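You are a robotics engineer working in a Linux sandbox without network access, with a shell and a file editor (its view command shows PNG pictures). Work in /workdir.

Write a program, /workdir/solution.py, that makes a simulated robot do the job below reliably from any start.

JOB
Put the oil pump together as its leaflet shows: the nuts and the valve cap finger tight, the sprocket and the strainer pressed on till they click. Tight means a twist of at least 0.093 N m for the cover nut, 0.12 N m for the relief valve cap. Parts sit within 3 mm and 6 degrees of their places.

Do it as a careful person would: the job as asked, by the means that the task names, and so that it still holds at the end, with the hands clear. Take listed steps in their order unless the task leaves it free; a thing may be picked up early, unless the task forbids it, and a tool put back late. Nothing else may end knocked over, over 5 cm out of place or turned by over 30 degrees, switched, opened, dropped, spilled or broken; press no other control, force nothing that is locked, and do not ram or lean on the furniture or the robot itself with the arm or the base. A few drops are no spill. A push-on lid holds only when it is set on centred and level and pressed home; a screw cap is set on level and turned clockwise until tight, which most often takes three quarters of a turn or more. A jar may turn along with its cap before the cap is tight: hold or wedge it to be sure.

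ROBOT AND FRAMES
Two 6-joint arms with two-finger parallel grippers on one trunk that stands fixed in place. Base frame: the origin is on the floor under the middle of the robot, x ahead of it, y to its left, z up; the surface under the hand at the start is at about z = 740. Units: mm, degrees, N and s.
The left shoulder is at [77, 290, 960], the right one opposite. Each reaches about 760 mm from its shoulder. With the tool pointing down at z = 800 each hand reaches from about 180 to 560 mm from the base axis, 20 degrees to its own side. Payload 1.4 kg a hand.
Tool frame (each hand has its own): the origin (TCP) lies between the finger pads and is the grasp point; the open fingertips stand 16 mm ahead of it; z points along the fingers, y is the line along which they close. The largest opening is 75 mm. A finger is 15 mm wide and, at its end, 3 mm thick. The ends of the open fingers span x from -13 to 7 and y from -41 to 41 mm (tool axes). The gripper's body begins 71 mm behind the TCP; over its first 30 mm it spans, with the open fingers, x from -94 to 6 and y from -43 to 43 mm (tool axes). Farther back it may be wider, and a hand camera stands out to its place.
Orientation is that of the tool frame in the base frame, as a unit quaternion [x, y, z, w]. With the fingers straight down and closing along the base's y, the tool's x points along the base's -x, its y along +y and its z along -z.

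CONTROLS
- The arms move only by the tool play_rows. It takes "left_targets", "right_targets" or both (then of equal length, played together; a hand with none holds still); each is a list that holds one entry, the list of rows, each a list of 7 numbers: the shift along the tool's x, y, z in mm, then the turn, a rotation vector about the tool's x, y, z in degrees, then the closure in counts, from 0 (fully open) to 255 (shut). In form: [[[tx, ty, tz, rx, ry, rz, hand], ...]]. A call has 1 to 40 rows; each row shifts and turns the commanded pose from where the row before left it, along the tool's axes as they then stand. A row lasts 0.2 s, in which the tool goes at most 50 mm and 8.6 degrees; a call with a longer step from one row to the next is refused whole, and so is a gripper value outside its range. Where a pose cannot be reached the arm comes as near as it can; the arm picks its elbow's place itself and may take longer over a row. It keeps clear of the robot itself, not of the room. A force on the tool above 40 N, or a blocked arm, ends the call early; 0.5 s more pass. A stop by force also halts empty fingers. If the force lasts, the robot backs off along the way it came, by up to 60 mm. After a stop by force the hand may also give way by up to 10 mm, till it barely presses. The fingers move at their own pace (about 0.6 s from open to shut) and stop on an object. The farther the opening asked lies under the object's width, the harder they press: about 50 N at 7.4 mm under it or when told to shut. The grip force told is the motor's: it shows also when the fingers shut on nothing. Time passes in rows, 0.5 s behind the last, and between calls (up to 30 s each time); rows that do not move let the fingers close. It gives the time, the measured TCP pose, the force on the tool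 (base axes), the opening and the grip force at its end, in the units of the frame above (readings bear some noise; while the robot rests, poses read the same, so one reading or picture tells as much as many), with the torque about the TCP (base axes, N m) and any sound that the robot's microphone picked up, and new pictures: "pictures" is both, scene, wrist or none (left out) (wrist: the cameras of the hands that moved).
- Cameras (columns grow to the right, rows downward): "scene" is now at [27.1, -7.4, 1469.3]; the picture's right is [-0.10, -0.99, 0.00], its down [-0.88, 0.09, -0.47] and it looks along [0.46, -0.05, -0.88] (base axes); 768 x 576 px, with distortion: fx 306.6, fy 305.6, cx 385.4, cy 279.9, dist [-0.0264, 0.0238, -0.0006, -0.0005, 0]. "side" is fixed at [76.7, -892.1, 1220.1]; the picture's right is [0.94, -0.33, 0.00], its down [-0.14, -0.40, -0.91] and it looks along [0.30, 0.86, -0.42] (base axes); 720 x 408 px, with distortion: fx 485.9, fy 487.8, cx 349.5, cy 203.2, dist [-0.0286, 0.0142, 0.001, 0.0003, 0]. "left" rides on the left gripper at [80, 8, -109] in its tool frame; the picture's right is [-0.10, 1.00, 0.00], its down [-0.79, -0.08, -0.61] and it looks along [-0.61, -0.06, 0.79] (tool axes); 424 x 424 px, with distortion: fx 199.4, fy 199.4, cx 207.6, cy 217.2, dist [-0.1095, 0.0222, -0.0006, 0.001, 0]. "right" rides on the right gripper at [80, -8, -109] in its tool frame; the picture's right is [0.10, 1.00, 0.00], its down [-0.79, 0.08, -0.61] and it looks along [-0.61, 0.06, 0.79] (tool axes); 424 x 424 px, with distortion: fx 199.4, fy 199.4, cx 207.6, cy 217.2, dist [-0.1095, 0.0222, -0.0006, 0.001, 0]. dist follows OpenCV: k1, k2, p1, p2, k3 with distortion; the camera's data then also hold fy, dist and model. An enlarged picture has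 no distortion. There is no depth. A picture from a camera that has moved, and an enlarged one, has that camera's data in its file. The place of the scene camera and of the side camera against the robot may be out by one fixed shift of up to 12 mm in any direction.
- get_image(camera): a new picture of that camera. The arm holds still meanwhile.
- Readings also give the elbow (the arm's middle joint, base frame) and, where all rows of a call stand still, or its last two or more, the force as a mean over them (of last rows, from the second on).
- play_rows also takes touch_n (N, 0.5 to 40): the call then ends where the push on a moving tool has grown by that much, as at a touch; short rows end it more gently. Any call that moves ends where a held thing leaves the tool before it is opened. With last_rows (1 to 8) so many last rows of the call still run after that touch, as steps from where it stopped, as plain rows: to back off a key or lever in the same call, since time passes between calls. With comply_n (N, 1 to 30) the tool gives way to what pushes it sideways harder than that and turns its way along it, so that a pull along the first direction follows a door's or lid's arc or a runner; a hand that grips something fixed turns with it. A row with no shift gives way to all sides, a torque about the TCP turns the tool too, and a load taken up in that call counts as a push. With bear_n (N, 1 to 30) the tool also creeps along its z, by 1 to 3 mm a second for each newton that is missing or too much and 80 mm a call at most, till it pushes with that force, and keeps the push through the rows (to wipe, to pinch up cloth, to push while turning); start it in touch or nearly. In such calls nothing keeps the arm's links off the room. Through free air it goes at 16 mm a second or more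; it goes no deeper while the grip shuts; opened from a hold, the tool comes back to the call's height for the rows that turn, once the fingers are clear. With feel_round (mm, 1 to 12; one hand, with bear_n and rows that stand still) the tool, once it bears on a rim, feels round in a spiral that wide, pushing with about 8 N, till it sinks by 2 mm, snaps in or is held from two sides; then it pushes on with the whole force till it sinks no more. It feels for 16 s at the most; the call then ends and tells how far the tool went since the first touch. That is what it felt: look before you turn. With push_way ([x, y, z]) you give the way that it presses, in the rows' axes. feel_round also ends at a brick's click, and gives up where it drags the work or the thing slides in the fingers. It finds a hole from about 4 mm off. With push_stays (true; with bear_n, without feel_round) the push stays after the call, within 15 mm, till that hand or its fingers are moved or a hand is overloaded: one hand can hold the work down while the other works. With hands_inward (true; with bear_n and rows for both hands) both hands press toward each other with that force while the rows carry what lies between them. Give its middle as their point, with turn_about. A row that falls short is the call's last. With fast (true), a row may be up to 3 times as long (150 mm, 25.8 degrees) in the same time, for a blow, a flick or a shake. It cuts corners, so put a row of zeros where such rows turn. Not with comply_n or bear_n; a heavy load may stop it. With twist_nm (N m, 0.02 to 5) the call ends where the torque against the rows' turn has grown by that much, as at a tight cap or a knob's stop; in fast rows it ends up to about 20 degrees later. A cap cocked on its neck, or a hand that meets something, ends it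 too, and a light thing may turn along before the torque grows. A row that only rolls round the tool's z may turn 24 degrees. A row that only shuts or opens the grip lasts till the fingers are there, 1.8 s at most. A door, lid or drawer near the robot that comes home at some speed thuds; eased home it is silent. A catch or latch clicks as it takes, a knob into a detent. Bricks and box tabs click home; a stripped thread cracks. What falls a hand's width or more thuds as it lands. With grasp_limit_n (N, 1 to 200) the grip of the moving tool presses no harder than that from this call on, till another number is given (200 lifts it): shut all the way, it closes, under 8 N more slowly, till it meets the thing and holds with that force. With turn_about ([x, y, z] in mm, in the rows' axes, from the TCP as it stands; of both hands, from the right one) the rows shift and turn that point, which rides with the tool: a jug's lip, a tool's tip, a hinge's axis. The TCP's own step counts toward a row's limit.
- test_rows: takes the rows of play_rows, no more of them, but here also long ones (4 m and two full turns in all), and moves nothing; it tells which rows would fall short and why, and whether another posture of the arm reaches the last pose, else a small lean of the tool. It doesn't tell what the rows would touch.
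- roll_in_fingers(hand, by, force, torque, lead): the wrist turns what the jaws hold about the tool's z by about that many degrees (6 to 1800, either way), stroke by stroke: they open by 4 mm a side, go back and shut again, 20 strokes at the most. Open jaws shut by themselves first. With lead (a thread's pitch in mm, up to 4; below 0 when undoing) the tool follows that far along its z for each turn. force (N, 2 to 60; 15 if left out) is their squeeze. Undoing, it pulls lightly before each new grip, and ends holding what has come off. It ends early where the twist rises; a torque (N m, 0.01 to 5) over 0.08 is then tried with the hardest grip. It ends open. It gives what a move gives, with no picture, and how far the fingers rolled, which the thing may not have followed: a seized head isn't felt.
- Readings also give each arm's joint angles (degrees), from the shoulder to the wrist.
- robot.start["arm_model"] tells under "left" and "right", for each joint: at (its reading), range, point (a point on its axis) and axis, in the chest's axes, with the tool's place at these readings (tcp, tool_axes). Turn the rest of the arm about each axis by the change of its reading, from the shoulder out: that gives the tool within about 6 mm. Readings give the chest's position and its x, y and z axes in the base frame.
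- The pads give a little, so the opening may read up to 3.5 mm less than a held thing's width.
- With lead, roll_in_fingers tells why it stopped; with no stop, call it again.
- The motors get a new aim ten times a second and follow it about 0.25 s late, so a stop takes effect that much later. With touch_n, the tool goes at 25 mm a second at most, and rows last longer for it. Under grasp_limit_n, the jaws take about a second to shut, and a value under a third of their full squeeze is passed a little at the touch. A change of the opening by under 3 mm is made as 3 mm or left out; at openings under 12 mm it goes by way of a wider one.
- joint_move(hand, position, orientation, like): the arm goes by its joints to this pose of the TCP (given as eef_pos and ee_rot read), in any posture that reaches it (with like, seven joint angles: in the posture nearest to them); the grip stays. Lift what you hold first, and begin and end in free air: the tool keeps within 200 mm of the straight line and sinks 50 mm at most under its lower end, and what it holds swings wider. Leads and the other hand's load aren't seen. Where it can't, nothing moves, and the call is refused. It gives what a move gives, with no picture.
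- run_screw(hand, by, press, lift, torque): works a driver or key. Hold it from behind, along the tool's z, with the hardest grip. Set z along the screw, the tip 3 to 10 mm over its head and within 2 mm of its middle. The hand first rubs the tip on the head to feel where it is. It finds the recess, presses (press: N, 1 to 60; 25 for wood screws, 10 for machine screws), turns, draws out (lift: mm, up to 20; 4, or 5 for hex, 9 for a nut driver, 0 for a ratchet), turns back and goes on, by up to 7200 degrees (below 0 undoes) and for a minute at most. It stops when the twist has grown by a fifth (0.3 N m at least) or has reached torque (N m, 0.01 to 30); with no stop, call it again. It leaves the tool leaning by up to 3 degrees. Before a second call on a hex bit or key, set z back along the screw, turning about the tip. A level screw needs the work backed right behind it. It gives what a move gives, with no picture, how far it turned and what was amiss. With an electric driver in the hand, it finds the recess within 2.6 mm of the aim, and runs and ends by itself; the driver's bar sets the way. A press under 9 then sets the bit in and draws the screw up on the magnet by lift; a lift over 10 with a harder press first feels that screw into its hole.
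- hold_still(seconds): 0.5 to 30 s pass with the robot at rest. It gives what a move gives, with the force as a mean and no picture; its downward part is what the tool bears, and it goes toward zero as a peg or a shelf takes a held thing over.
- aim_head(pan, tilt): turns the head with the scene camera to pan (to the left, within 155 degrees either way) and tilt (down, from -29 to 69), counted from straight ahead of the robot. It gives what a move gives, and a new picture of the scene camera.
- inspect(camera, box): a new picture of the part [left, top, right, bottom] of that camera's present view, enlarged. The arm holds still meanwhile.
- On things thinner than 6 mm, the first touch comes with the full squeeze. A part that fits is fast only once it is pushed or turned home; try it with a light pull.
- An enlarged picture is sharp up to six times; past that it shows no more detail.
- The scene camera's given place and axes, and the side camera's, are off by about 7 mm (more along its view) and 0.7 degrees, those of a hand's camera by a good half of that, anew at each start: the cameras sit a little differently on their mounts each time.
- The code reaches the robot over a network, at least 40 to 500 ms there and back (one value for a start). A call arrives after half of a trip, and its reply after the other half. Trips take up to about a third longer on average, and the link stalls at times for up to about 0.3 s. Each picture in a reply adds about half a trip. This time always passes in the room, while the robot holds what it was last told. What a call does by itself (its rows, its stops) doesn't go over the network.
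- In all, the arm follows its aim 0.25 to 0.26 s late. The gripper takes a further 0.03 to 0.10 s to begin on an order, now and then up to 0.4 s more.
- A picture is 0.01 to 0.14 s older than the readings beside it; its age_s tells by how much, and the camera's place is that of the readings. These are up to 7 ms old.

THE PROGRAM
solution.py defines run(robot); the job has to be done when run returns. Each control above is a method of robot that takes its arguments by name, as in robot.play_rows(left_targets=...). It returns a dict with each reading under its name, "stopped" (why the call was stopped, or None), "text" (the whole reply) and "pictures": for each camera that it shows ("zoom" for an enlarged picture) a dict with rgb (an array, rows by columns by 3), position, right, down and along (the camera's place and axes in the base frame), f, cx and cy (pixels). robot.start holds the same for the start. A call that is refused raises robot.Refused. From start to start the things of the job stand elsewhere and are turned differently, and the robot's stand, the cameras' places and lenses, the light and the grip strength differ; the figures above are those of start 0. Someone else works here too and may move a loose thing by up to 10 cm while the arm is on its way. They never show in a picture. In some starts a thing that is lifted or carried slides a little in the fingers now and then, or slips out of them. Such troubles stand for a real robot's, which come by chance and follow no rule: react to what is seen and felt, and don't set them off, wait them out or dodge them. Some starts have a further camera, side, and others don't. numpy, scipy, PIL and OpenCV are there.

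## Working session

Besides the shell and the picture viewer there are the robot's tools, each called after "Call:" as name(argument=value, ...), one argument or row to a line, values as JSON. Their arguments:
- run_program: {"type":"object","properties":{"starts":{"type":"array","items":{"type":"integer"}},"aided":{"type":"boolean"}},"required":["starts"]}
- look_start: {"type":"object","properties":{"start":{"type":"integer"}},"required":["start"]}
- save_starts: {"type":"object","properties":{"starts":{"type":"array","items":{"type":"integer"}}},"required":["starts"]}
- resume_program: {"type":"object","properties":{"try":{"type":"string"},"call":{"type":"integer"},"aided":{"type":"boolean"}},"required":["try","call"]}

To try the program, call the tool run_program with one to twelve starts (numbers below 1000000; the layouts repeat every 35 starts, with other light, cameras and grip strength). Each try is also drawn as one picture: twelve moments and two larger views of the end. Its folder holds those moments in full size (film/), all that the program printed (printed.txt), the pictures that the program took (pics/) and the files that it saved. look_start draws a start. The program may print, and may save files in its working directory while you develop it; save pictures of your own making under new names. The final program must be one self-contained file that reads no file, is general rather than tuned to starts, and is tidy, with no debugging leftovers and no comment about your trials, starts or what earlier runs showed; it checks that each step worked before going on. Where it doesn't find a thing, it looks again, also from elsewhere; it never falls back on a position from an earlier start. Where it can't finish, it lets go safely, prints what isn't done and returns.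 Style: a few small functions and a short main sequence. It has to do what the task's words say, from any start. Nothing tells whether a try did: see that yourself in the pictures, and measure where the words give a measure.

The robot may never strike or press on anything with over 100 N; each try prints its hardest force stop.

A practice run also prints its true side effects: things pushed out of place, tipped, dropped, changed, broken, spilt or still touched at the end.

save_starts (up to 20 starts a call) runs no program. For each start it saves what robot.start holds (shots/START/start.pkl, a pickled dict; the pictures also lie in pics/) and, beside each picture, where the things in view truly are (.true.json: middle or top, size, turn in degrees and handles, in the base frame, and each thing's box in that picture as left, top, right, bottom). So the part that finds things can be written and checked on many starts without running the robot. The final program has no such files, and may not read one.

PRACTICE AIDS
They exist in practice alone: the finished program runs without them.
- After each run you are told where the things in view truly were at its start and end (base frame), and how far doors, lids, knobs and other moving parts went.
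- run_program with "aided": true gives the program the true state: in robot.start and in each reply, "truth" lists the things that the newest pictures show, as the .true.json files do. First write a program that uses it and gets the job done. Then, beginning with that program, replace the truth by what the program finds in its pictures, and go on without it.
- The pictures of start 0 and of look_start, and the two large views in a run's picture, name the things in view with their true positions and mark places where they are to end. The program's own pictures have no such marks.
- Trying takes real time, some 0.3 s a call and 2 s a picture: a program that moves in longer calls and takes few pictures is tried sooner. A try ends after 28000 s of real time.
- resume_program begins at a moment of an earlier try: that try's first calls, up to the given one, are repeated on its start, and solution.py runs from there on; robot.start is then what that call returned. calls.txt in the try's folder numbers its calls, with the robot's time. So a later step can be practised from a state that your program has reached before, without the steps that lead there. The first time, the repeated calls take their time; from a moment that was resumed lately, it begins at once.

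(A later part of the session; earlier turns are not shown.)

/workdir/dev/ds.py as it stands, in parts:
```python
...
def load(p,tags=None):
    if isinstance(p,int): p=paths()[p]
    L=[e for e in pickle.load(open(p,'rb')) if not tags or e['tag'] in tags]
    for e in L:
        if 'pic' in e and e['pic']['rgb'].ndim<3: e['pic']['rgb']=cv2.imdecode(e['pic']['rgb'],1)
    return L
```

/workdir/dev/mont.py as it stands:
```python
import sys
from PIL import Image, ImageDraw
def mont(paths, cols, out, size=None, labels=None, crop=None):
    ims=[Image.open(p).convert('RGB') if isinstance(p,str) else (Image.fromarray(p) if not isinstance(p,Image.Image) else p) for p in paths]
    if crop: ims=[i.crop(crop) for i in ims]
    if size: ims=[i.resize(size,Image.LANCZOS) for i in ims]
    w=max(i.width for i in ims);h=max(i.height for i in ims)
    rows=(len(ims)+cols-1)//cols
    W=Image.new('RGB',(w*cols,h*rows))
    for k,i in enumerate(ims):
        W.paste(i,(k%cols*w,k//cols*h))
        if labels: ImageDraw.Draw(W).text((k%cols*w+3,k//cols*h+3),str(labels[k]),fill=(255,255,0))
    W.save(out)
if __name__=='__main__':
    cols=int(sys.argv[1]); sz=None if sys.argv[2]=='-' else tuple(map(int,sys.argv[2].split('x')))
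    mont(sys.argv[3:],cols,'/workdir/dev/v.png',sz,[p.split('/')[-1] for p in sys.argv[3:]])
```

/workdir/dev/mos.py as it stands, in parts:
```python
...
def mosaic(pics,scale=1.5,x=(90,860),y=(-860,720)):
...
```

```bash
cd /workdir; cat src/70_skills.py
```

```text
# ---------------------------------------------------------------- handling

class Bench:
    """The arms and what is known of the things on the table."""

    def __init__(self, robot):
        self.robot, self.arms = robot, [Arm(robot, "left"), Arm(robot, "right")]
        self.body, self.things = None, []

    def besides(self, thing):
        return [other for other in self.things if other is not thing]

    def screens(self, thing):
        """The solids that may hide some of a thing."""
        return [other.solid for other in self.besides(thing) if other.kind is not LEAFLET
                and norm(other.middle - thing.middle) < (other.kind.shape.size + thing.kind.shape.size) / 2 + 90]

    def park(self, *arms):
        for arm in arms:
            if abs(arm.q - arm.parking).max() > 3:
                travel(arm, arm.parking, Relief(self.things))

    def hover(self, arm, tool, height):
        """Brings the tool over a pose, as near to that height above it as the arm reaches."""
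        self.park(*(other for other in self.arms if other is not arm))
        q = arm.solve(np.array([raised(tool, h) for h in np.linspace(height, height / 4, 10)]))
        if not (leeway(q) > 0).any():
            raise Trouble(f"the {arm.name} arm cannot reach that far")
        carried = apply(arm.load.held, arm.load.kind.shape.points[::7]) if arm.load else ()
        travel(arm, q[np.argmax(leeway(q) > 0)], Relief(self.besides(arm.load)), carried)


def end_on(view, T, shape):
    """Whether a long shape is seen along its axis, which hides how it leans."""
    return shape.size > 60 and abs(unit(view.eye - apply(T, shape.middle)) @ T[:3, 2]) > 0.955


def spot(bench, arm, thing, reach):
    """Looks at a resting thing with the hand's camera and corrects its pose."""
    shape, upright = thing.kind.shape, tilt_of(thing.pose) < 3
    view = arm.look(thing.middle, shape.size + 2 * reach, bench.screens(thing))
    fixed = not upright and end_on(view, thing.pose, shape)
    guesses = [turned_about(T, thing.middle, (0, 0, angle))
               for T in thing.kind.variants(thing.pose) for angle in ((0,) if upright or reach < 20 else (0, -12, 12))]
    lean = 0.2 if upright or fixed else 3
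    score, pose = view.locate(shape, guesses, reach, (15, 15, 1, lean, lean, 0.2 if fixed else 15))
    if score < 0.36:
        raise Trouble(f"the {thing.kind.name} is not where it was")
    thing.pose = pose


def regard(arm):
    """Looks at the thing in the hand and corrects how it is held."""
    thing = arm.load
    shape, thing.pose = thing.kind.shape, arm.pose @ thing.held
    view = arm.look(thing.middle, shape.size + 16)
    lean = 0.1 if end_on(view, thing.pose, shape) else 3
    slack, axes = (3, 1, 1, min(lean, 1), lean, lean), arm.pose[:3, :3]
    score, pose = view.locate(shape, view.depths(thing.pose, 4, 3), 6, slack, axes, level=False)
    if score < 0.45:
        slid = [turned_about(T, apply(arm.pose, PINCH), angle * axes[:, 1])
                for T in view.depths(thing.pose, 8, 5) for angle in (0, -7, 7, -15, 15)]
        second = view.locate(shape, slid, 12, slack, axes, level=False)
        score, pose = second if second[0] > score + 0.05 else (score, pose)
    if score < 0.33 or arm.width < 4:
        raise Trouble(f"the {thing.kind.name} is not seen in the hand")
    thing.pose, thing.held = pose, inv(arm.pose) @ pose


def nearest_grasp(thing, tool):
    """The thing's grasp that comes nearest to a tool pose."""
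    tools = thing.pose @ grasps(thing)
    return tools[np.argmax((tools[:, :3, :3] * tool[:3, :3]).sum((1, 2)))]


def grip(arm, thing):
    """Shuts the jaws on a thing, which centres it and lays it flat against the pads."""
    x, z, width = thing.kind.grip
    arm.open_to(0, grasp_limit_n=thing.kind.squeeze)
    if abs(arm.width + 1 - width) > 3.5:
        raise Trouble(f"the fingers missed the {thing.kind.name}")
    held = inv(arm.pose) @ thing.pose
    point, axis = apply(held, (x, 0, z)), held[:3, 2]
    held = frame((0, -point[1], 0)) @ turned_about(held, point, np.degrees(np.cross(axis, unit(axis * (1, 0, 1)))))
    arm.load, thing.held = thing, held @ spin(2, askew(thing.kind, inv(held)))


def release(arm):
    """Lets go of the held thing where it is."""
    arm.load.pose, arm.load = arm.pose @ arm.load.held, None
    arm.ease()
    arm.open_to(arm.width + 2 * GAP + 1)


def close_in(arm, tool, heights):
    """Lowers the open jaws to a grasp."""
    arm.descend(tool, heights)
    if norm(apply(arm.pose, PINCH) - apply(tool, PINCH)) > 2.2:
        arm.slide(tool)
    if norm(apply(arm.pose, PINCH) - apply(tool, PINCH)) > 5:
        raise Trouble(f"something is in the way of the {arm.name} hand")


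def take(bench, thing, arm, grasp):
    """Picks a thing up and lifts it clear of what is around it."""
    tool = thing.pose @ grasp
    arm.open_to(thing.kind.grip[2] + 2 * GAP)
    bench.hover(arm, tool, HOVER)
    spot(bench, arm, thing, 10)
    close_in(arm, nearest_grasp(thing, tool), (18, 8, 0))
    grip(arm, thing)
    thing.origin, relief = thing.pose, Relief(bench.besides(thing))
    arm.rise(HOVER - min(relief.above(relief.fine, thing.pose, thing.kind.shape.points), 0))
    regard(arm)


def feed(arm, goal, mouth=np.inf):
    """Lowers the held thing to a pose, or till it rests on something.  Above the height
    mouth it is steered over that pose.  Returns by how much it misses the pose."""
    held, rests = arm.load.held, 0
    for _ in range(24):
        pose = arm.pose @ held
        miss, steered, resting = (pose - goal)[:3, 3], pose[2, 3] > mouth - 3, arm.lag > 7
        rests += resting
        if arm.stopped or rests > 4 or (miss[2] < 1 or resting) and not (steered and norm(miss[:2]) > 0.7):
            break
        step = 0 if resting else np.clip(miss[2], 0, 6 if steered else 10)
        arm.slide(raised(raised(goal, miss[2]) if steered else pose, -step) @ inv(held), 3, held[:3, 3])
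    return (arm.pose @ held - goal)[:3, 3]


def set_down(bench, arm, goal):
    """Puts the held thing down at a pose."""
    tool = goal @ inv(arm.load.held)
    bench.hover(arm, tool, HOVER)
    arm.descend(tool, (15, 7))
    feed(arm, raised(goal, -8))
    thing = arm.load
    release(arm)
    arm.rise(HOVER)
    thing.pose = goal


# ---------------------------------------------------------------- assembling

TWIST = 0.2


@dataclass(eq=False)
class Place:
    """Where on the body a part goes.  The heights are those of the part's foot: where it first comes
    near anything, where it goes in, as far as the hand takes it, and home.  It fits every period degrees
    from yaw (0: anyhow).  It is screwed home if it has a thread's lead, and pressed home if it clicks."""
    kind: Kind
    x: float
    y: float
    clear: float
    mouth: float
    release: float
    home: float
    period: float = 0
    yaw: float = 0
    lead: float = 0
    clicks: bool = False
    part: Thing = None
    fast: bool = False

    def at(self, z, yaw=0):
        return frame((self.x, self.y, z), (0, 0, self.yaw + yaw))


def fetch(bench, thing, place):
    """Picks a part up, by way of a better spot if need be, and holds it over its place.  Returns the arm."""
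    goals = np.array([bench.body.pose @ place.at(place.release, yaw) for yaw in np.arange(0, 360, place.period or 10)])
    rise = max(place.clear, DECK_Z) + 20 - place.release
    needs = bench.besides(thing), rise, (0, -40, -80) if place.lead else (0,)
    for _ in range(3):
        transfer, _ = plan(bench.arms, thing, goals, *needs)
        bench.hover(transfer.arm, thing.pose @ transfer.grasp, 100)
        spot(bench, transfer.arm, thing, 25)
        transfer, final = plan(bench.arms, thing, goals, *needs)
        arm = transfer.arm
        take(bench, thing, arm, transfer.grasp)
        goal = matched(transfer.goal, transfer.goal @ transfer.grasp @ thing.held, place.period * final)
        if final:
            bench.hover(arm, goal @ inv(thing.held), rise)
            return arm
        set_down(bench, arm, goal)
    raise Trouble(f"the {thing.kind.name} could not be brought to its place")


def sight_body(bench, arm, place):
    """The body's pose as the hand's camera sees it from here."""
    screens = [other.solid for other in bench.things if other.fitted or other is arm.load]
    view = arm.look(apply(bench.body.pose, (0.8 * place.x, place.y, DECK_Z)), 190, screens)
    score, pose = view.locate(BODY.shape, [bench.body.pose], 6, (2, 2, 2, 0.2, 0.2, 0.2), level=False)
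    if score < 0.3:
        raise Trouble("the pump body is not seen")
    return pose


def aim(bench, arm, place):
    """The pose, as the hand's camera sees it from here, in which the held part stands on the body's level 0."""
    regard(arm)
    return matched(sight_body(bench, arm, place) @ place.at(0), arm.load.pose, place.period)


def start_thread(bench, arm):
    """Gives the held part its first turn, while it rests on its thread."""
    axis, angles = (arm.pose @ arm.load.held)[:3, 3], np.arange(10, 181, 10)
    tools = np.array([turned_about(arm.pose, axis, (0, 0, -angle)) for angle in angles])
    relief = Relief(bench.besides(arm.load))
    free = np.cumprod((leeway(arm.solve(tools)) > 2) & (relief.above(relief.coarse, tools, PALM) > 0)).astype(bool)
    if free.any():
        arm.swing(axis, -angles[free][-1], 2, twist_nm=TWIST)


def insert(bench, arm, place):
    """Lets the held part down into its place as far as it goes with a light push."""
    thing, relief = arm.load, Relief(bench.besides(arm.load))
    for _ in range(3):
        for heights in (14, 9), (4,):
            base = aim(bench, arm, place)
            arm.descend(raised(base, place.clear) @ inv(thing.held), heights, thing.held[:3, 3])
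        lowest = 2 - relief.above(relief.fine, base @ inv(thing.held), finger_points(round(arm.width + 2)))
        depth = max(place.release, lowest)
        over = 6 * (lowest < place.release - 2 and (place.home == place.release or place.lead > 0))
        goal = raised(base, depth - over)
        miss = feed(arm, goal, base[2, 3] + place.mouth)
        status(bench, arm, f'fed {miss} over {over}')
        for radius in 3, 5:
            if miss[2] - over > 2.5:
                arm.wiggle(radius, radius * 1.5 * (place.period > 0))
                miss = feed(arm, goal)
                status(bench, arm, f'wiggled {miss}')
        if place.lead and miss[2] - over <= 2.5 and norm(miss[:2]) < 1.5:
            start_thread(bench, arm)
            miss = (arm.pose @ thing.held - goal)[:3, 3]
            status(bench, arm, f'started {miss}')
        if miss[2] - over <= 2.5 and norm(miss[:2]) < (2.5 if place.lead else 4) and depth < place.mouth:
            return
        arm.ease()
        arm.slide(matched(raised(base, place.clear + 20), arm.pose @ thing.held, place.period) @ inv(thing.held))
        if place.lead:
            arm.swing(base[:3, 3], wrap(yaw_of(thing.pose) - yaw_of(arm.pose @ thing.held) - 90) + 90)
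    raise Trouble(f"the {thing.kind.name} does not go into its place")


def press(arm, place):
    """Presses the held part straight down, ever harder.  Returns whether it clicked."""
    tool, arm.clicked, sunk = arm.pose, False, 0
    point = apply(arm.load.held, (0, 0, place.kind.grip[1]))
    for force in (4, 7, 11, 15, 19, 23, 27, 31, 35):
        arm.push(raised(tool, -sunk), point, force)
        status(B[0], arm, f'push {force}')
        sunk = apply(tool, point)[2] - apply(arm.pose, point)[2]
        if arm.clicked or arm.stopped or sunk > place.release - place.home + 8:
            break
    return arm.clicked


def put_in(bench, thing, place):
    """Brings a loose part to its place and leaves it there."""
    arm = fetch(bench, thing, place)
    insert(bench, arm, place)
    place.fast = place.clicks and press(arm, place)
    release(arm)
    place.part, thing.fitted = thing, True
    thing.pose = matched(bench.body.pose @ place.at(place.home), thing.pose)
    arm.rise(HOVER)
    return arm


def settle(bench, arm, place):
    """Looks how the part sits in its place.  Returns how far it is above home."""
    thing, body = place.part, sight_body(bench, arm, place)
    shape, yaw = thing.kind.shape, yaw_of(inv(body @ place.at(0)) @ thing.pose)
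    top = max(place.release, min(place.mouth, place.home + 25)) + 2
    guesses = [T for z in np.arange(place.home, top, 3) for T in thing.kind.variants(body @ place.at(z, yaw), 3)]
    middle = apply(body @ place.at((place.home + top) / 2), shape.middle)
    view = arm.look(middle, shape.size + 10 + top - place.home, bench.screens(thing))
    score, pose = view.locate(shape, guesses, 1.5, (0.3, 0.3, 3, 1, 1, 8), level=False)
    if thing.kind in (PLUNGER, SPRING):
        say('  bore', score, (inv(body) @ pose)[:3, 3])
        return 0
    if score < 0.35:
        place.part, thing.fitted = None, False
        raise Trouble(f"the {thing.kind.name} is not seen in its place")
    thing.pose = bench.body.pose @ inv(body) @ pose
    return (inv(body) @ pose)[2, 3] - place.home


def station(bench, place, lengths):
    """The arm, and its grasp on the part at home, that suit best for turning the part to that
    grasp through one of the lengths, in degrees.  Returns these three."""
    home, step = Thing(place.kind, bench.body.pose @ place.at(place.home)), 10
    tools = home.pose @ spin(2, np.arange(0, 360, step))[:, None] @ grasps(home)[:len(PITCHES)]
    relief, best = Relief(bench.besides(place.part)), (np.inf,)
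    for arm in bench.arms:
        efforts = effort(arm, tools, place.kind.grip[2], relief)
        for length in lengths:
            costs = np.max([np.roll(efforts, -k, 0) for k in range(length // step + 1)], 0) + 400 / max(length, 60)
            if costs.min() < best[0]:
                best = costs.min(), arm, tools[np.unravel_index(costs.argmin(), costs.shape)], length
    if best[0] == np.inf:
        raise Trouble(f"no way was found to reach the {place.kind.name} in its place")
    return best[1:]


def heading(tool):
    """The direction on the table, in degrees, along which the jaws close."""
    return np.degrees(np.arctan2(tool[1, 1], tool[0, 1]))


def tighten(bench, place, high):
    """Screws a part down, stroke by stroke, till it twice resists the twist at its seat."""
    arm, last, length = station(bench, place, (60, 120, 180))
    thing, axis, tight = place.part, (bench.body.pose @ place.at(0))[:3, 3], 0
    opening = thing.kind.grip[2] + 2 * GAP + 2
    arm.open_to(opening)
    for stroke in range(int(2 * 360 * (place.mouth - place.home) / place.lead / length)):
        angle = (yaw_of(thing.pose) + 90 - heading(last) - 8) % 60 + 8 + (length - 60) * (not tight)
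        start = raised(turned_about(last, axis, (0, 0, angle)), high)
        if stroke:
            arm.swing(axis, angle - (heading(arm.pose) - heading(last) + 60) % 360 + 60)
        else:
            bench.hover(arm, start, HOVER)
        close_in(arm, start, (0,) if stroke else (16, 6, 0))
        grip(arm, thing)
        before = heading(arm.pose)
        arm.swing(axis, -angle, 4 * (place.home + high > place.release - 1), twist_nm=TWIST)
        stopped, turned = arm.stopped, (before - heading(arm.pose) + 20) % 360 - 20
        status(bench, arm, f'stroke {turned:.0f} of {angle:.0f}')
        thing.pose, arm.load = turned_about(thing.pose, axis, (0, 0, heading(arm.pose) - 90 - yaw_of(thing.pose))), None
        arm.open_to(opening)
        high = settle(bench, arm, place) if stopped or stroke % 2 else high - place.lead * turned / 360
        tight = tight + 1 if stopped and high < 1.5 else 0
        if tight == 2:
            break
    arm.rise(HOVER)
    return tight == 2


def press_again(bench, place, high):
    """Takes a new hold of a part that has not clicked and presses it.  Returns whether it clicked."""
    arm, tool, _ = station(bench, place, (0,))
    arm.open_to(place.kind.grip[2] + 2 * GAP)
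    bench.hover(arm, raised(tool, high), HOVER)
    close_in(arm, raised(tool, high), (16, 6, 0))
    grip(arm, place.part)
    clicked = press(arm, place)
    release(arm)
    arm.rise(HOVER)
    return clicked


def mount(bench, place):
    """Puts a part in its place, unless one is there, and makes sure that it is home."""
    if place.part:
        arm, tool, _ = station(bench, place, (0,))
        bench.hover(arm, tool, HOVER + 10)
    else:
        arm = put_in(bench, bench.loose(place.kind), place)
    high = settle(bench, arm, place)
    if place.lead:
        place.fast = tighten(bench, place, high)
    elif place.clicks:
        place.fast = place.fast or press_again(bench, place, high)
    else:
        place.fast = high < 2.5
    if not place.fast:
        raise Trouble(f"the {place.kind.name} is not home")


def leaflet():
    """The places, in the order in which they are filled."""
    return [Place(DRIVE, DRIVE_X, 0, 41.3, FLOOR_Z, 16.2, 16.2),
            Place(IDLER, IDLER_X, 0, 51.3, 51.3, 40, FLOOR_Z, period=45),
            Place(COVER, 0, 0, 99.5, 66.5, 52, 52, period=360),
            *(Place(NUT, *stud, STUD_Z, STUD_Z, 67, 60.5, lead=1.25) for stud in STUDS),
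            Place(PLUNGER, VALVE_X, 0, VALVE_Z, VALVE_Z, 62, 16),
            Place(SPRING, VALVE_X, 0, 71, 71, 58, 38),
            Place(CAP, VALVE_X, 0, VALVE_Z, VALVE_Z, 70.5, 66, lead=1.5),
            Place(SPROCKET, DRIVE_X, 0, 99.5, 99.5, 89, 83.3, clicks=True),
            Place(STRAINER, SOCKET_X, 0, SOCKET_Z, SOCKET_Z, 39, 32, clicks=True)]
```

```bash
cd /workdir/dev; cat build.py d_log.py d_aid.py d_e3.py mos.py ed.py
```

```text
import sys,glob
main=sys.argv[1] if len(sys.argv)>1 else None
fs=[f for f in sorted(glob.glob('/workdir/src/[0-8]*.py'))]
lib=''.join(open(f).read() for f in fs)
open('/workdir/dev/lib.py','w').write(lib)
if main!='lib':
    src=lib+(open('/workdir/src/90_main.py').read() if glob.glob('/workdir/src/90_main.py') else '')
    if main: src+=''.join('\n'+open('/workdir/dev/'+m).read() for m in sys.argv[1:])
    compile(src,'solution.py','exec'); open('/workdir/solution.py','w').write(src)
import pickle,time,traceback,inspect as _insp
LOG=[];T0=time.process_time()
KINDS={'oil pump body':BODY,'drive gear':DRIVE,'idler gear':IDLER,'pump cover':COVER,'relief plunger':PLUNGER,'relief spring':SPRING,'cover nut':NUT,'drive sprocket':SPROCKET,'relief valve cap':CAP,'pickup strainer':STRAINER,'gear board':GEAR_BOARD,'valve board':VALVE_BOARD}
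NAMES={id(v.shape):k for k,v in KINDS.items()};NAMES[id(PADS)]='pads'
np.set_printoptions(precision=1,suppress=True,linewidth=200)
def _stack(): return [f.name for f in traceback.extract_stack()[:-2] if f.name not in('<module>','run','<genexpr>','<lambda>') and not f.name.startswith('_')][-6:]
def say(*a): LOG.append(dict(tag='say',text=' '.join(map(str,a))))
_note=Arm.note
def note(s,r):
    _note(s,r);s.reply=r
    LOG.append(dict(tag='move',hand=s.name,t=r['time_s'],q=s.q.copy(),pose=s.pose,w=s.width,F=r[s.name+'_force'],M=r[s.name+'_wrist_torque'],stopped=s.stopped,by=_stack(),text=r.get('text'),extra={k:v for k,v in r.items() if not k.startswith(('left','right','chest','head','stopped')) and k not in('pictures','text','arm_model','truth','stopped','time_s')}))
Arm.note=note
_play=Arm.play
def play(s,frames=(),*a,**k):
    aim=frames[-1] if len(frames) else s.aim
    _play(s,frames,*a,**k);LOG[-1]['aim']=aim;LOG[-1]['opt']=k
Arm.play=play
_slide=Arm.slide
def slide(s,T,*a,**k):
    _slide(s,T,*a,**k);LOG[-1]['point']=a[1] if len(a)>1 else k.get('point',PINCH);LOG[-1]['wantpose']=T
Arm.slide=slide
_look=Arm.look
def look(s,*a,**k):
    v=_look(s,*a,**k)
    v.entry=dict(tag='look',hand=s.name,by=_stack(),jpg=cv2.imencode('.png',v.rgb)[1],camera=v.camera,focal=v.focal,centre=v.centre,pose=s.pose,q=s.q.copy(),w=s.width,fits=[],
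        screens=[(next((n for n,K in KINDS.items() if K.shape.prisms is p),None),T) for p,T in v.screens]);LOG.append(v.entry);return v
Arm.look=look
_locate=View.locate
def locate(s,shape,guesses,*a,**k):
    r=_locate(s,shape,guesses,*a,**k)
    if hasattr(s,'entry'): s.entry['fits'].append((NAMES.get(id(shape)),guesses[0],*r))
    return r
View.locate=locate
_plan=plan
def plan(arms,thing,*a,**k):
    t=time.process_time();r=_plan(arms,thing,*a,**k);x=r[0];lean=lambda T:round(180-tilt_of(T))
    LOG.append(dict(tag='say',text=f"plan {thing.kind.name} {x.arm.name} final={r[1]} cost {x.cost:.1f} lean {lean(thing.pose@x.grasp)}>{lean(x.goal@x.grasp)} q {x.arm.solve(thing.pose@x.grasp).round()} {x.arm.solve(x.goal@x.grasp).round()} {time.process_time()-t:.1f}s"));return r
def dump():
    pickle.dump(LOG,open('log.pkl','wb'));print('cpu',round(time.process_time()-T0),'calls',sum(e['tag']=='move' for e in LOG),'looks',sum(e['tag']=='look' for e in LOG))
def aided_bench(robot):
    b=Bench(robot)
    for a in b.arms: a.play(eased([a.q,a.parking]))
    r=robot.aim_head(pan=0,tilt=60);base=View(r['pictures']['scene'])
    TT=list({(t['name'],*t['centre']):t for t in robot.start['truth']+r['truth'] if 'size' in t}.values())
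    def zoom(P,f):
        size=base.extent*base.focal[0]/f;c=np.clip(base.pixels(np.array(P,float)),size/2+1,base.extent-size/2-1)
        return View(robot.inspect(camera='scene',box=[*map(float,np.r_[c-size/2,c+size/2])])['pictures']['zoom'])
    for t in TT:
        if t['name'] not in KINDS: continue
        K=KINDS[t['name']];h=t['size'][2];T=frame((*t['centre'][:2],t['centre'][2]-h/2 if t['centre'][2]-h/2>743 else 740),(0,0,t['yaw']))
        if K in(BODY,COVER):
            v=zoom(t['centre'],1500);R=[v.locate(K.shape,[T@spin(2,a) for a in A],25,(15,15,15,2,2,8)) for A in([0],[180])]
            if R[1][0]>R[0][0]: T=T@spin(2,180)
        if t['tilt']:
            v=zoom(t['centre'],1800);G=[frame(t['centre'])@spin(2,az)@spin(1,t['tilt'])@frame((0,0,-h/2)) for az in range(0,360,10)]
            sc,T=v.locate(K.shape,G,20,(15,15,.1,3,3,10),keep=5);T[:2,3]+=t['centre'][:2]-apply(T,(0,0,h/2))[:2]
            if t['tilt']>60: T[2,3]+=740-apply(T,K.shape.points)[:,2].min()
        b.things.append(Thing(K,T))
        if K is BODY: b.body=b.things[-1]
    white=(cv2.blur(base.rgb,(3,3)).min(2)>190).astype(np.uint8);white[330:]=0;white[:,:230]=0
    n,lab,st,_=cv2.connectedComponentsWithStats(white);k=1+st[1:,4].argmax();x,y,w,h=st[k,:4]
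    P=base.on_level(np.array([x+w/2,y+h-3.]),740);b.things.append(Thing(LEAFLET,frame((P[0]+97,P[1],740))))
    LOG.append(dict(tag='bench',truth=TT,body=b.body.pose,things=[(t.kind.name,t.pose) for t in b.things]))
    for a in b.arms:
        m=calibrate(a,b.body,Relief(b.things));b.park(a);say(a.name,'cal',m,'off',a.offsets,'mag %.4f'%a.magnify,'mount',twist(a.mount@inv(a.bracket))[:3])
    return b
def first(b,K): return next(t for t in b.things if t.kind is K and not t.fitted)
Bench.loose=first
def status(b,arm,label):
    thing=arm.load;P=inv(b.body.pose)@arm.pose@thing.held;r=arm.reply
    say(f"  {label}: at",P[:3,3],'tilt %.1f'%tilt_of(P),'yaw %.0f'%yaw_of(P),'F',r[arm.name+'_force'],'Mz',r[arm.name+'_wrist_torque'][2],'w',arm.width,'lag %.1f'%arm.lag,(arm.stopped or '')[:40],r.get('heard') or '')
_settle=settle
def settle(b,arm,place):
    h=_settle(b,arm,place);say('  seen %.2f'%[e for e in LOG if e['tag']=='look'][-1]['fits'][0][2],'high %.1f'%h,twist(inv(b.body.pose)@place.part.pose));return h
B=[]
def run(robot):
  try:
    b=aided_bench(robot);x=round(b.body.pose[0,3]);B.append(b);PL=leaflet();names=dict(zip('DIC123PSVKR',PL))
    for c in EXP.get(x,'DIC123PSVKR'):
        place=names[c]
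        if c=='I' and PL[0].part: place.yaw=22.5-yaw_of(inv(b.body.pose)@PL[0].part.pose)
        try: say('>>',place.kind.name,'t',max(a.reply['time_s'] for a in b.arms));mount(b,place)
        except StopIteration: say('none')
        except Trouble as e:
            say('TROUBLE',e)
            for a in b.arms:
                if abs(a.q-a.parking).max()>5:
                    a.ease()
                    if a.load and a.width>4 and not a.load.fitted: t=a.load;a.rise(20);set_down(b,a,t.origin)
                    else: a.load=None;a.open_to(min(a.width+10,75));a.rise(30)
    b.park(*b.arms)
  except (Trouble,robot.Refused) as e: say('TROUBLE',e)
  except Exception: say('Trace',traceback.format_exc()[-600:])
  finally: dump()
EXP={491:'RPSV',340:'PSVRDK',431:'DIC12R',460:'DICKR3',487:'DC1KR',452:'DICKR2',411:'DIC3KR',402:'PSVRDI'}
from lib import *
import ds,pickle
def mosaic(pics,scale=1.5,x=(90,860),y=(-860,720)):
    eye=np.array(pics[0]['position'],float);f=scale*(eye[2]-TABLE_Z)
    size=np.array([y[1]-y[0],x[1]-x[0]])*scale
    pic=dict(position=eye,right=(0,-1,0),down=(-1,0,0),along=(0,0,-1),f=f,cx=(y[1]-eye[1])*scale,cy=(x[1]-eye[0])*scale)
    K=lambda p:np.array([[p['f'],0,p['cx']],[0,p.get('fy',p['f']),p['cy']],[0,0,1]])@np.array([p['right'],p['down'],p['along']],float)
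    tot=0;W=0
    for p in pics:
        h,w=p['rgb'].shape[:2];H=K(pic)@inv(K(p))
        wt=np.minimum.outer(np.minimum(np.arange(h),np.arange(h)[::-1]),np.minimum(np.arange(w),np.arange(w)[::-1])).astype(np.float32)**2
        wt=cv2.warpPerspective(wt,H,tuple(size.astype(int)))[...,None]
        tot=tot+wt*cv2.warpPerspective(p['rgb'],H,tuple(size.astype(int)),flags=cv2.INTER_CUBIC,borderMode=cv2.BORDER_REPLICATE);W=W+wt
    pic['rgb']=(tot/np.maximum(W,1e-6)).round().astype(np.uint8);return pic
if __name__=='__main__':
    M={}
    for s in ds.paths():
        L=ds.load(s,('base','tile'));M[s]=dict(base=L[0]['pic'],tiles=[e['pic'] for e in L[1:]],truth=L[0]['truth'])
    pickle.dump(M,open('/tmp/tiles.pkl','wb'))
    print(list(M),{k:v for k,v in M[1]['tiles'][0].items() if k!='rgb'})
    a=mosaic(M[9]['tiles'])['rgb'];b=mosaic(M[31]['tiles'])['rgb']
    cv2.imwrite('v.png',cv2.resize(np.vstack([a[150:1000],b[150:1000]]),None,fx=.8,fy=.8,interpolation=cv2.INTER_AREA)[...,::-1])
def sub(f,a,b):
    s=open('/workdir/'+f).read();assert s.count(a)==1,(f,a,s.count(a));open('/workdir/'+f,'w').write(s.replace(a,b))
def cut(f,a,b,new):
    s=open('/workdir/'+f).read();i=s.index(a);j=s.index(b,i) if b else len(s);open('/workdir/'+f,'w').write(s[:i]+new+s[j:])
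```

```bash
cd /workdir/dev; export OPENBLAS_NUM_THREADS=1; cat ds.py mock.py d_collect.py; ls /tmp/tiles.pkl; python3 - <<'E'
import pickle
M=pickle.load(open('/tmp/tiles.pkl','rb'))
for t in M[1]['truth']: print(t)
print({k:v for k,v in M[1]['tiles'][0].items() if k!='rgb'},M[1]['tiles'][0]['rgb'].shape)
print({k:v for k,v in M[1]['base'].items() if k!='rgb'})
E
ls /workdir /workdir/shots/1 /workdir/shots/1/pics
```

```text
import sys,pickle,cv2,glob,numpy as np
sys.path.insert(0,'/workdir/dev')
from mont import mont
def paths(): return {int(p.split('start')[1].split('/')[0]):p for p in sorted(glob.glob('/workdir/runs/00[78]_start*/log.pkl'))}
def load(p,tags=None):
    if isinstance(p,int): p=paths()[p]
    L=[e for e in pickle.load(open(p,'rb')) if not tags or e['tag'] in tags]
    for e in L:
        if 'pic' in e and e['pic']['rgb'].ndim<3: e['pic']['rgb']=cv2.imdecode(e['pic']['rgb'],1)
    return L
"""crash test: perfect kinematic robot, vision answers with its guess"""
import sys,pickle,glob,json,os,numpy as np
sys.path.insert(0,'/workdir');os.chdir('/tmp')
import solution as S
from scipy.spatial.transform import Rotation
class Refused(Exception): pass
class Robot:
    Refused=Refused
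    def __init__(s,n):
        s.start=pickle.load(open(f'/workdir/shots/{n}/start.pkl','rb'));s.t=0;s.looks=0
        s.start['truth']=[t for f in glob.glob(f'/workdir/shots/{n}/pics/*.true.json') for t in json.load(open(f))['things']]
        s.T={h:S.frame(s.start[h+'_eef_pos'],Rotation.from_quat(s.start[h+'_ee_rot']).as_matrix()) for h in('left','right')};s.w={h:75. for h in s.T}
    def reply(s):
        r=dict(stopped=None,time_s=s.t,text='',pictures=s.start['pictures'],truth=[])
        for h,T in s.T.items(): r.update({h+'_eef_pos':T[:3,3].copy(),h+'_ee_rot':Rotation.from_matrix(T[:3,:3]).as_quat(),h+'_grip_width':s.w[h],h+'_force':[0,0,0],h+'_wrist_torque':[0,0,0]})
        return r
    def play_rows(s,**k):
        for h in s.T:
            if h+'_targets' in k:
                rows=k[h+'_targets'][0];assert 1<=len(rows)<=40;json.dumps(k);s.t+=.2*len(rows)+.9
                for r in rows:
                    assert np.linalg.norm(r[:3])<=50 and np.linalg.norm(r[3:6])<=8.6*(3 if k.get('fast') else 1),r
                    s.T[h]=s.T[h]@S.frame(r[:3],r[3:6])
                s.w[h]=75*(1-r[6]/255)
                if r[6]==255 and B: s.w[h]=min((t for t in B[0].things if t.kind.grip),key=lambda t:np.linalg.norm(S.apply(t.pose,(t.kind.grip[0],0,t.kind.grip[1]))-S.apply(s.T[h],S.PINCH))).kind.grip[2]-1
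        r=s.reply()
        if 'twist_nm' in k and np.random.rand()<.3: r['stopped']='twist'
        return r
    def joint_move(s,hand,position,orientation): s.t+=1;return s.reply()
    def aim_head(s,**k): return s.reply()
    def inspect(s,camera,box):
        p=s.start['pictures'][camera];H,W=p['rgb'].shape[:2];assert 0<=box[0]<box[2]<=W and 0<=box[1]<box[3]<=H,box;s.t+=.5;s.looks+=1
        return dict(pictures=dict(zoom=p))
B=[];_i=S.Bench.__init__
def init(s,*a): _i(s,*a);B[:]=[s]
S.Bench.__init__=init
def loc(s,shape,G,*a,**k):
    T=G[len(G)//2] if len(G) in(3,5,9) and np.allclose(G[0][:3,:3],G[-1][:3,:3]) and not np.allclose(G[0][:2,3],G[-1][:2,3]) else G[0]
    if k.get('rough'): T=G[4]
    if hasattr(s,'entry'): s.entry['fits'].append(('x',T,.7,T))
    return .7,T
S.View.locate=loc
S.View.fit=lambda s,shape,T,*a,**k:(.7,T)
if __name__=='__main__':
    for n in sys.argv[1:]:
        S.LOG.clear();r=Robot(n);S.run(r);print('start',n,'time',round(r.t),'looks',r.looks)
        for e in S.LOG:
            if e['tag']=='say' and (e['text'][:5] in('TROUB','Trace') or os.environ.get('V') and e['text'][0]!=' '): print('  ',e['text'])
import pickle
def run(robot):
    LOG=[]
    def keep(pic): return {**pic,'rgb':cv2.imencode('.png',pic['rgb'])[1]}
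    class A:
        def __init__(s,name):
            s.name=name;s.side=1 if name=='left' else -1;s.foot=frame((60,300*s.side,960));s.note(robot.start);s.cmd=s.q.copy();s.g=0
        def note(s,r):
            s.q=backward(inv(s.foot)@frame(r[s.name+'_eef_pos'],Rotation.from_quat(r[s.name+'_ee_rot']).as_matrix()));s.w=r[s.name+'_grip_width']
        def go(s,q):
            n=1
            while True:
                T=forward(np.linspace(s.cmd,q,n+1));rows=np.array([twist(inv(a)@b) for a,b in zip(T,T[1:])])
                if norm(rows[:,:3],axis=1).max()<48 and norm(rows[:,3:],axis=1).max()<8.4: break
                n+=1
            rows=[[*map(float,r),s.g] for r in rows]+[[0]*6+[s.g]]
            for i in range(0,len(rows),40):
                r=robot.play_rows(**{s.name+'_targets':[rows[i:i+40]]})
                if r['stopped']: print('stopped',r['stopped'])
            s.cmd=np.array(q,float);s.note(r)
        def cam(s): return s.foot@forward(s.q)@s.mount()
        def mount(s): return frame((80.1,7.85*s.side,-109.2),Rotation.from_matrix(np.c_[(-.0976*s.side,.9952,0),(-.787,-.0772*s.side,-.612),(-.609,-.0597*s.side,.791)]).as_matrix())
        def zoom(s,tag,P,w,**k):
            v=View(robot.start['pictures'][s.name],s.cam());c=np.clip(v.pixels(np.array(P,float)),w/2,424-w/2)
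            r=robot.inspect(camera=s.name,box=[float(x) for x in (*(c-w/2),*(c+w/2))])
            LOG.append(dict(tag=tag,hand=s.name,q=s.q.copy(),cmd=s.cmd.copy(),w=s.w,pic=keep(r['pictures']['zoom']),**k))
        def park(s): s.go([40*s.side,-22,112,86,0,0])
    arms=[A('left'),A('right')]
    for a in arms: a.park()
    r=robot.aim_head(pan=0,tilt=60);base=View(r['pictures']['scene'])
    TT={(t['name'],*t['centre']):t for t in robot.start['truth']+r['truth'] if 'size' in t}
    TT=list(TT.values())
    LOG.append(dict(tag='base',pic=keep(r['pictures']['scene']),truth=TT))
    def szoom(tag,P,f,**k):
        size=base.extent*base.focal[0]/f;c=np.clip(base.pixels(np.array(P,float)),size/2,base.extent-size/2)
        r=robot.inspect(camera='scene',box=[float(np.clip(x,0,m)) for x,m in zip((*(c-size/2),*(c+size/2)),(768,576)*2)])
        LOG.append(dict(tag=tag,pic=keep(r['pictures']['zoom']),**k))
    for x in (300,600):
        for y in (-660,-330,0,330,600): szoom('tile',(x,y,750),1300)
    body=[t for t in TT if t['name']=='oil pump body'][0];B=np.array(body['centre'])
    szoom('sbody',B,1800)
    rng=np.random.default_rng(int(B[0]))
    for a in arms:
        home=np.array([-10*a.side,15,90,75,0,0]);a.go(home)
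        a.zoom('fing',apply(a.foot@forward(a.q),(0,0,5)),140)
        def views(P,n,dist,zmin,rollx):
            N=4000
            R=spin(2,rng.uniform(-180,180,N))@spin(1,180-rng.uniform(-30,40,N))@spin(0,rng.uniform(-rollx,rollx,N))
            ax=R[:,:3,:3]@unit(np.array([-.42,0,.9]));d=rng.uniform(*dist,N)
            cam=P-ax*d[:,None];R[:,:3,3]=cam-R[:,:3,:3]@[80,0,-109]
            q=backward(inv(a.foot)@R);p=R[:,:3,3]
            ok=(leeway(q)>3)&(p[:,2]>zmin)&((p+R[:,:3,:3]@[-100,0,-100])[:,0]<620)&(p[:,0]<600)&(cam[:,2]>zmin)&(np.minimum(p[:,0],cam[:,0])>200)&(abs(p[:,1])<480)
            q=q[ok];d=d[ok]
            if not len(q): return []
            out=[q[d.argmin()]]
            while len(out)<n: out.append(q[(np.min([norm((q-o)*[2,2,2,1,1,.6],axis=1) for o in out],0)-.3*d).argmax()])
            return sorted(out,key=lambda q:q[5])
        for q in views(B,7,(240,420),875,20):
            a.go(q);a.zoom('body',B,float(np.clip(270*200/norm(B-a.cam()[:3,3]),130,240)))
        mine=[t for t in TT if t['centre'][1]*a.side>0 and t['name'] not in('oil pump body','oil pump leaflet')]
        mine=[t for t in mine if t['tilt'] and 'strainer' not in t['name']]+[mine[i] for i in rng.permutation(len(mine))[:3]]
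        for t in mine:
            P=np.array(t['centre'])
            for q in views(P,2,(170,300),845,0):
                a.go(home);a.go(q);a.zoom('part',P,float(np.clip((max(t['size'])*1.3+50)*200/norm(P-a.cam()[:3,3]),71,300)),thing=t)
        a.go(home);a.park()
    pickle.dump(LOG,open('log.pkl','wb'))
/tmp/tiles.pkl
{'name': 'oil pump body', 'centre': [484.0, -22.0, 776.0], 'size': [250.0, 120.0, 72.0], 'yaw': -88.0, 'tilt': 0, 'foot_top_z': [740.0, 812.0]}
{'name': 'drive gear', 'centre': [682.0, 306.0, 782.0], 'size': [40.0, 40.0, 83.0], 'yaw': -144.0, 'tilt': 0, 'foot_top_z': [740.0, 823.0]}
{'name': 'idler gear', 'centre': [299.0, 303.0, 753.0], 'size': [40.0, 40.0, 25.0], 'yaw': -85.0, 'tilt': 0, 'foot_top_z': [740.0, 765.0]}
{'name': 'pump cover', 'centre': [291.0, 98.0, 755.0], 'size': [116.0, 84.0, 30.0], 'yaw': -107.0, 'tilt': 0, 'foot_top_z': [740.0, 770.0]}
{'name': 'relief plunger', 'centre': [351.0, -145.0, 751.0], 'size': [16.0, 16.0, 22.0], 'yaw': 111.0, 'tilt': 0, 'foot_top_z': [740.0, 762.0]}
{'name': 'relief spring', 'centre': [319.0, -96.0, 754.0], 'size': [14.0, 14.0, 28.0], 'yaw': 36.0, 'tilt': 0, 'foot_top_z': [740.0, 767.0]}
{'name': 'cover nut', 'centre': [357.0, -33.0, 746.0], 'size': [16.0, 16.0, 13.0], 'yaw': 51.0, 'tilt': 0, 'foot_top_z': [740.0, 753.0]}
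{'name': 'cover nut', 'centre': [605.0, -490.0, 746.0], 'size': [16.0, 16.0, 13.0], 'yaw': 54.0, 'tilt': 0, 'foot_top_z': [740.0, 753.0]}
{'name': 'cover nut', 'centre': [309.0, -45.0, 746.0], 'size': [16.0, 16.0, 13.0], 'yaw': -83.0, 'tilt': 0, 'foot_top_z': [740.0, 753.0]}
{'name': 'drive sprocket', 'centre': [535.0, 230.0, 759.0], 'size': [52.0, 52.0, 20.0], 'yaw': 137.0, 'tilt': 22, 'foot_top_z': [736.0, 781.0]}
{'name': 'relief valve cap', 'centre': [535.0, -360.0, 749.0], 'size': [27.0, 27.0, 19.0], 'yaw': -29.0, 'tilt': 0, 'foot_top_z': [740.0, 759.0]}
{'name': 'pickup strainer', 'centre': [267.0, -391.0, 757.0], 'size': [48.0, 48.0, 68.0], 'yaw': -98.0, 'tilt': 74, 'foot_top_z': [718.0, 796.0]}
{'name': 'gear board', 'centre': [439.0, 308.0, 749.0], 'size': [224.0, 80.0, 18.0], 'yaw': -71.0, 'tilt': 0, 'foot_top_z': [740.0, 758.0]}
{'name': 'valve board', 'centre': [477.0, -320.0, 752.0], 'size': [230.0, 64.0, 24.0], 'yaw': -90.0, 'tilt': 0, 'foot_top_z': [740.0, 764.0]}
{'name': 'oil pump leaflet', 'centre': [741.0, -58.0, 873.0], 'size': [420.0, 193.0, 265.0], 'yaw': -93.0, 'tilt': 0, 'foot_top_z': [740.0, 1005.0]}
{'position': array([3.0600e+01, 1.0000e-01, 1.4721e+03]), 'right': array([ 0.0017, -1.    ,  0.    ]), 'down': array([-0.8665, -0.0014, -0.4991]), 'along': array([ 4.991e-01,  8.000e-04, -8.665e-01]), 'f': 1285.8, 'cx': -666.4, 'cy': 70.9, 'age_s': 0.032} (576, 768, 3)
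{'position': array([3.060e+01, 1.000e-01, 1.472e+03]), 'right': array([ 0.0016, -1.    ,  0.    ]), 'down': array([-0.8665, -0.0014, -0.4991]), 'along': array([ 4.991e-01,  8.000e-04, -8.665e-01]), 'f': 344.1, 'cx': 385.4, 'cy': 279.9, 'fy': 343.0, 'dist': array([-0.0264,  0.0238, -0.0006, -0.0005,  0.    ]), 'model': 'radial', 'age_s': 0.047}
/workdir:
dev
pics
runs
shots
solution.py
src
start0

/workdir/shots/1:
pics
start.pkl

/workdir/shots/1/pics:
000_left.json
000_left.png
000_left.true.json
000_right.json
000_right.png
000_right.true.json
000_scene.json
000_scene.png
000_scene.true.json
000_side.json
000_side.png
000_side.true.json
```

View /workdir/start0/pics/000_scene.png

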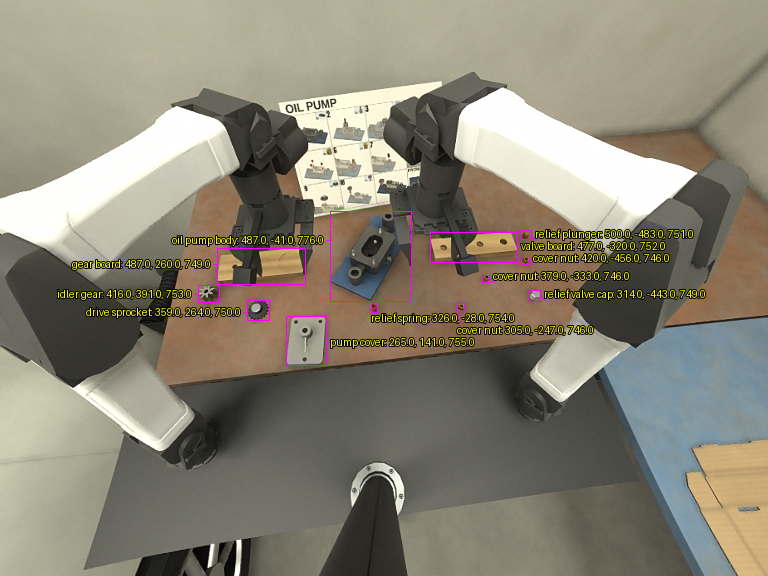

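```bash
cd /workdir/dev; export OPENBLAS_NUM_THREADS=1; python3 build.py lib; python3 - <<'E'
from mos import *
M=pickle.load(open('/tmp/tiles.pkl','rb'))
print({s:list(m) for s,m in M.items()}[0])
ims=[cv2.resize(mosaic(M[s]['tiles'])['rgb'],None,fx=.33,fy=.33,interpolation=cv2.INTER_AREA) for s in (0,1,6,9,11,13,26,31)]
cv2.imwrite('v.png',np.vstack([np.hstack(ims[i:i+2]) for i in range(0,8,2)])[...,::-1])
E
```

```text
['base', 'tiles', 'truth', 'top']
```

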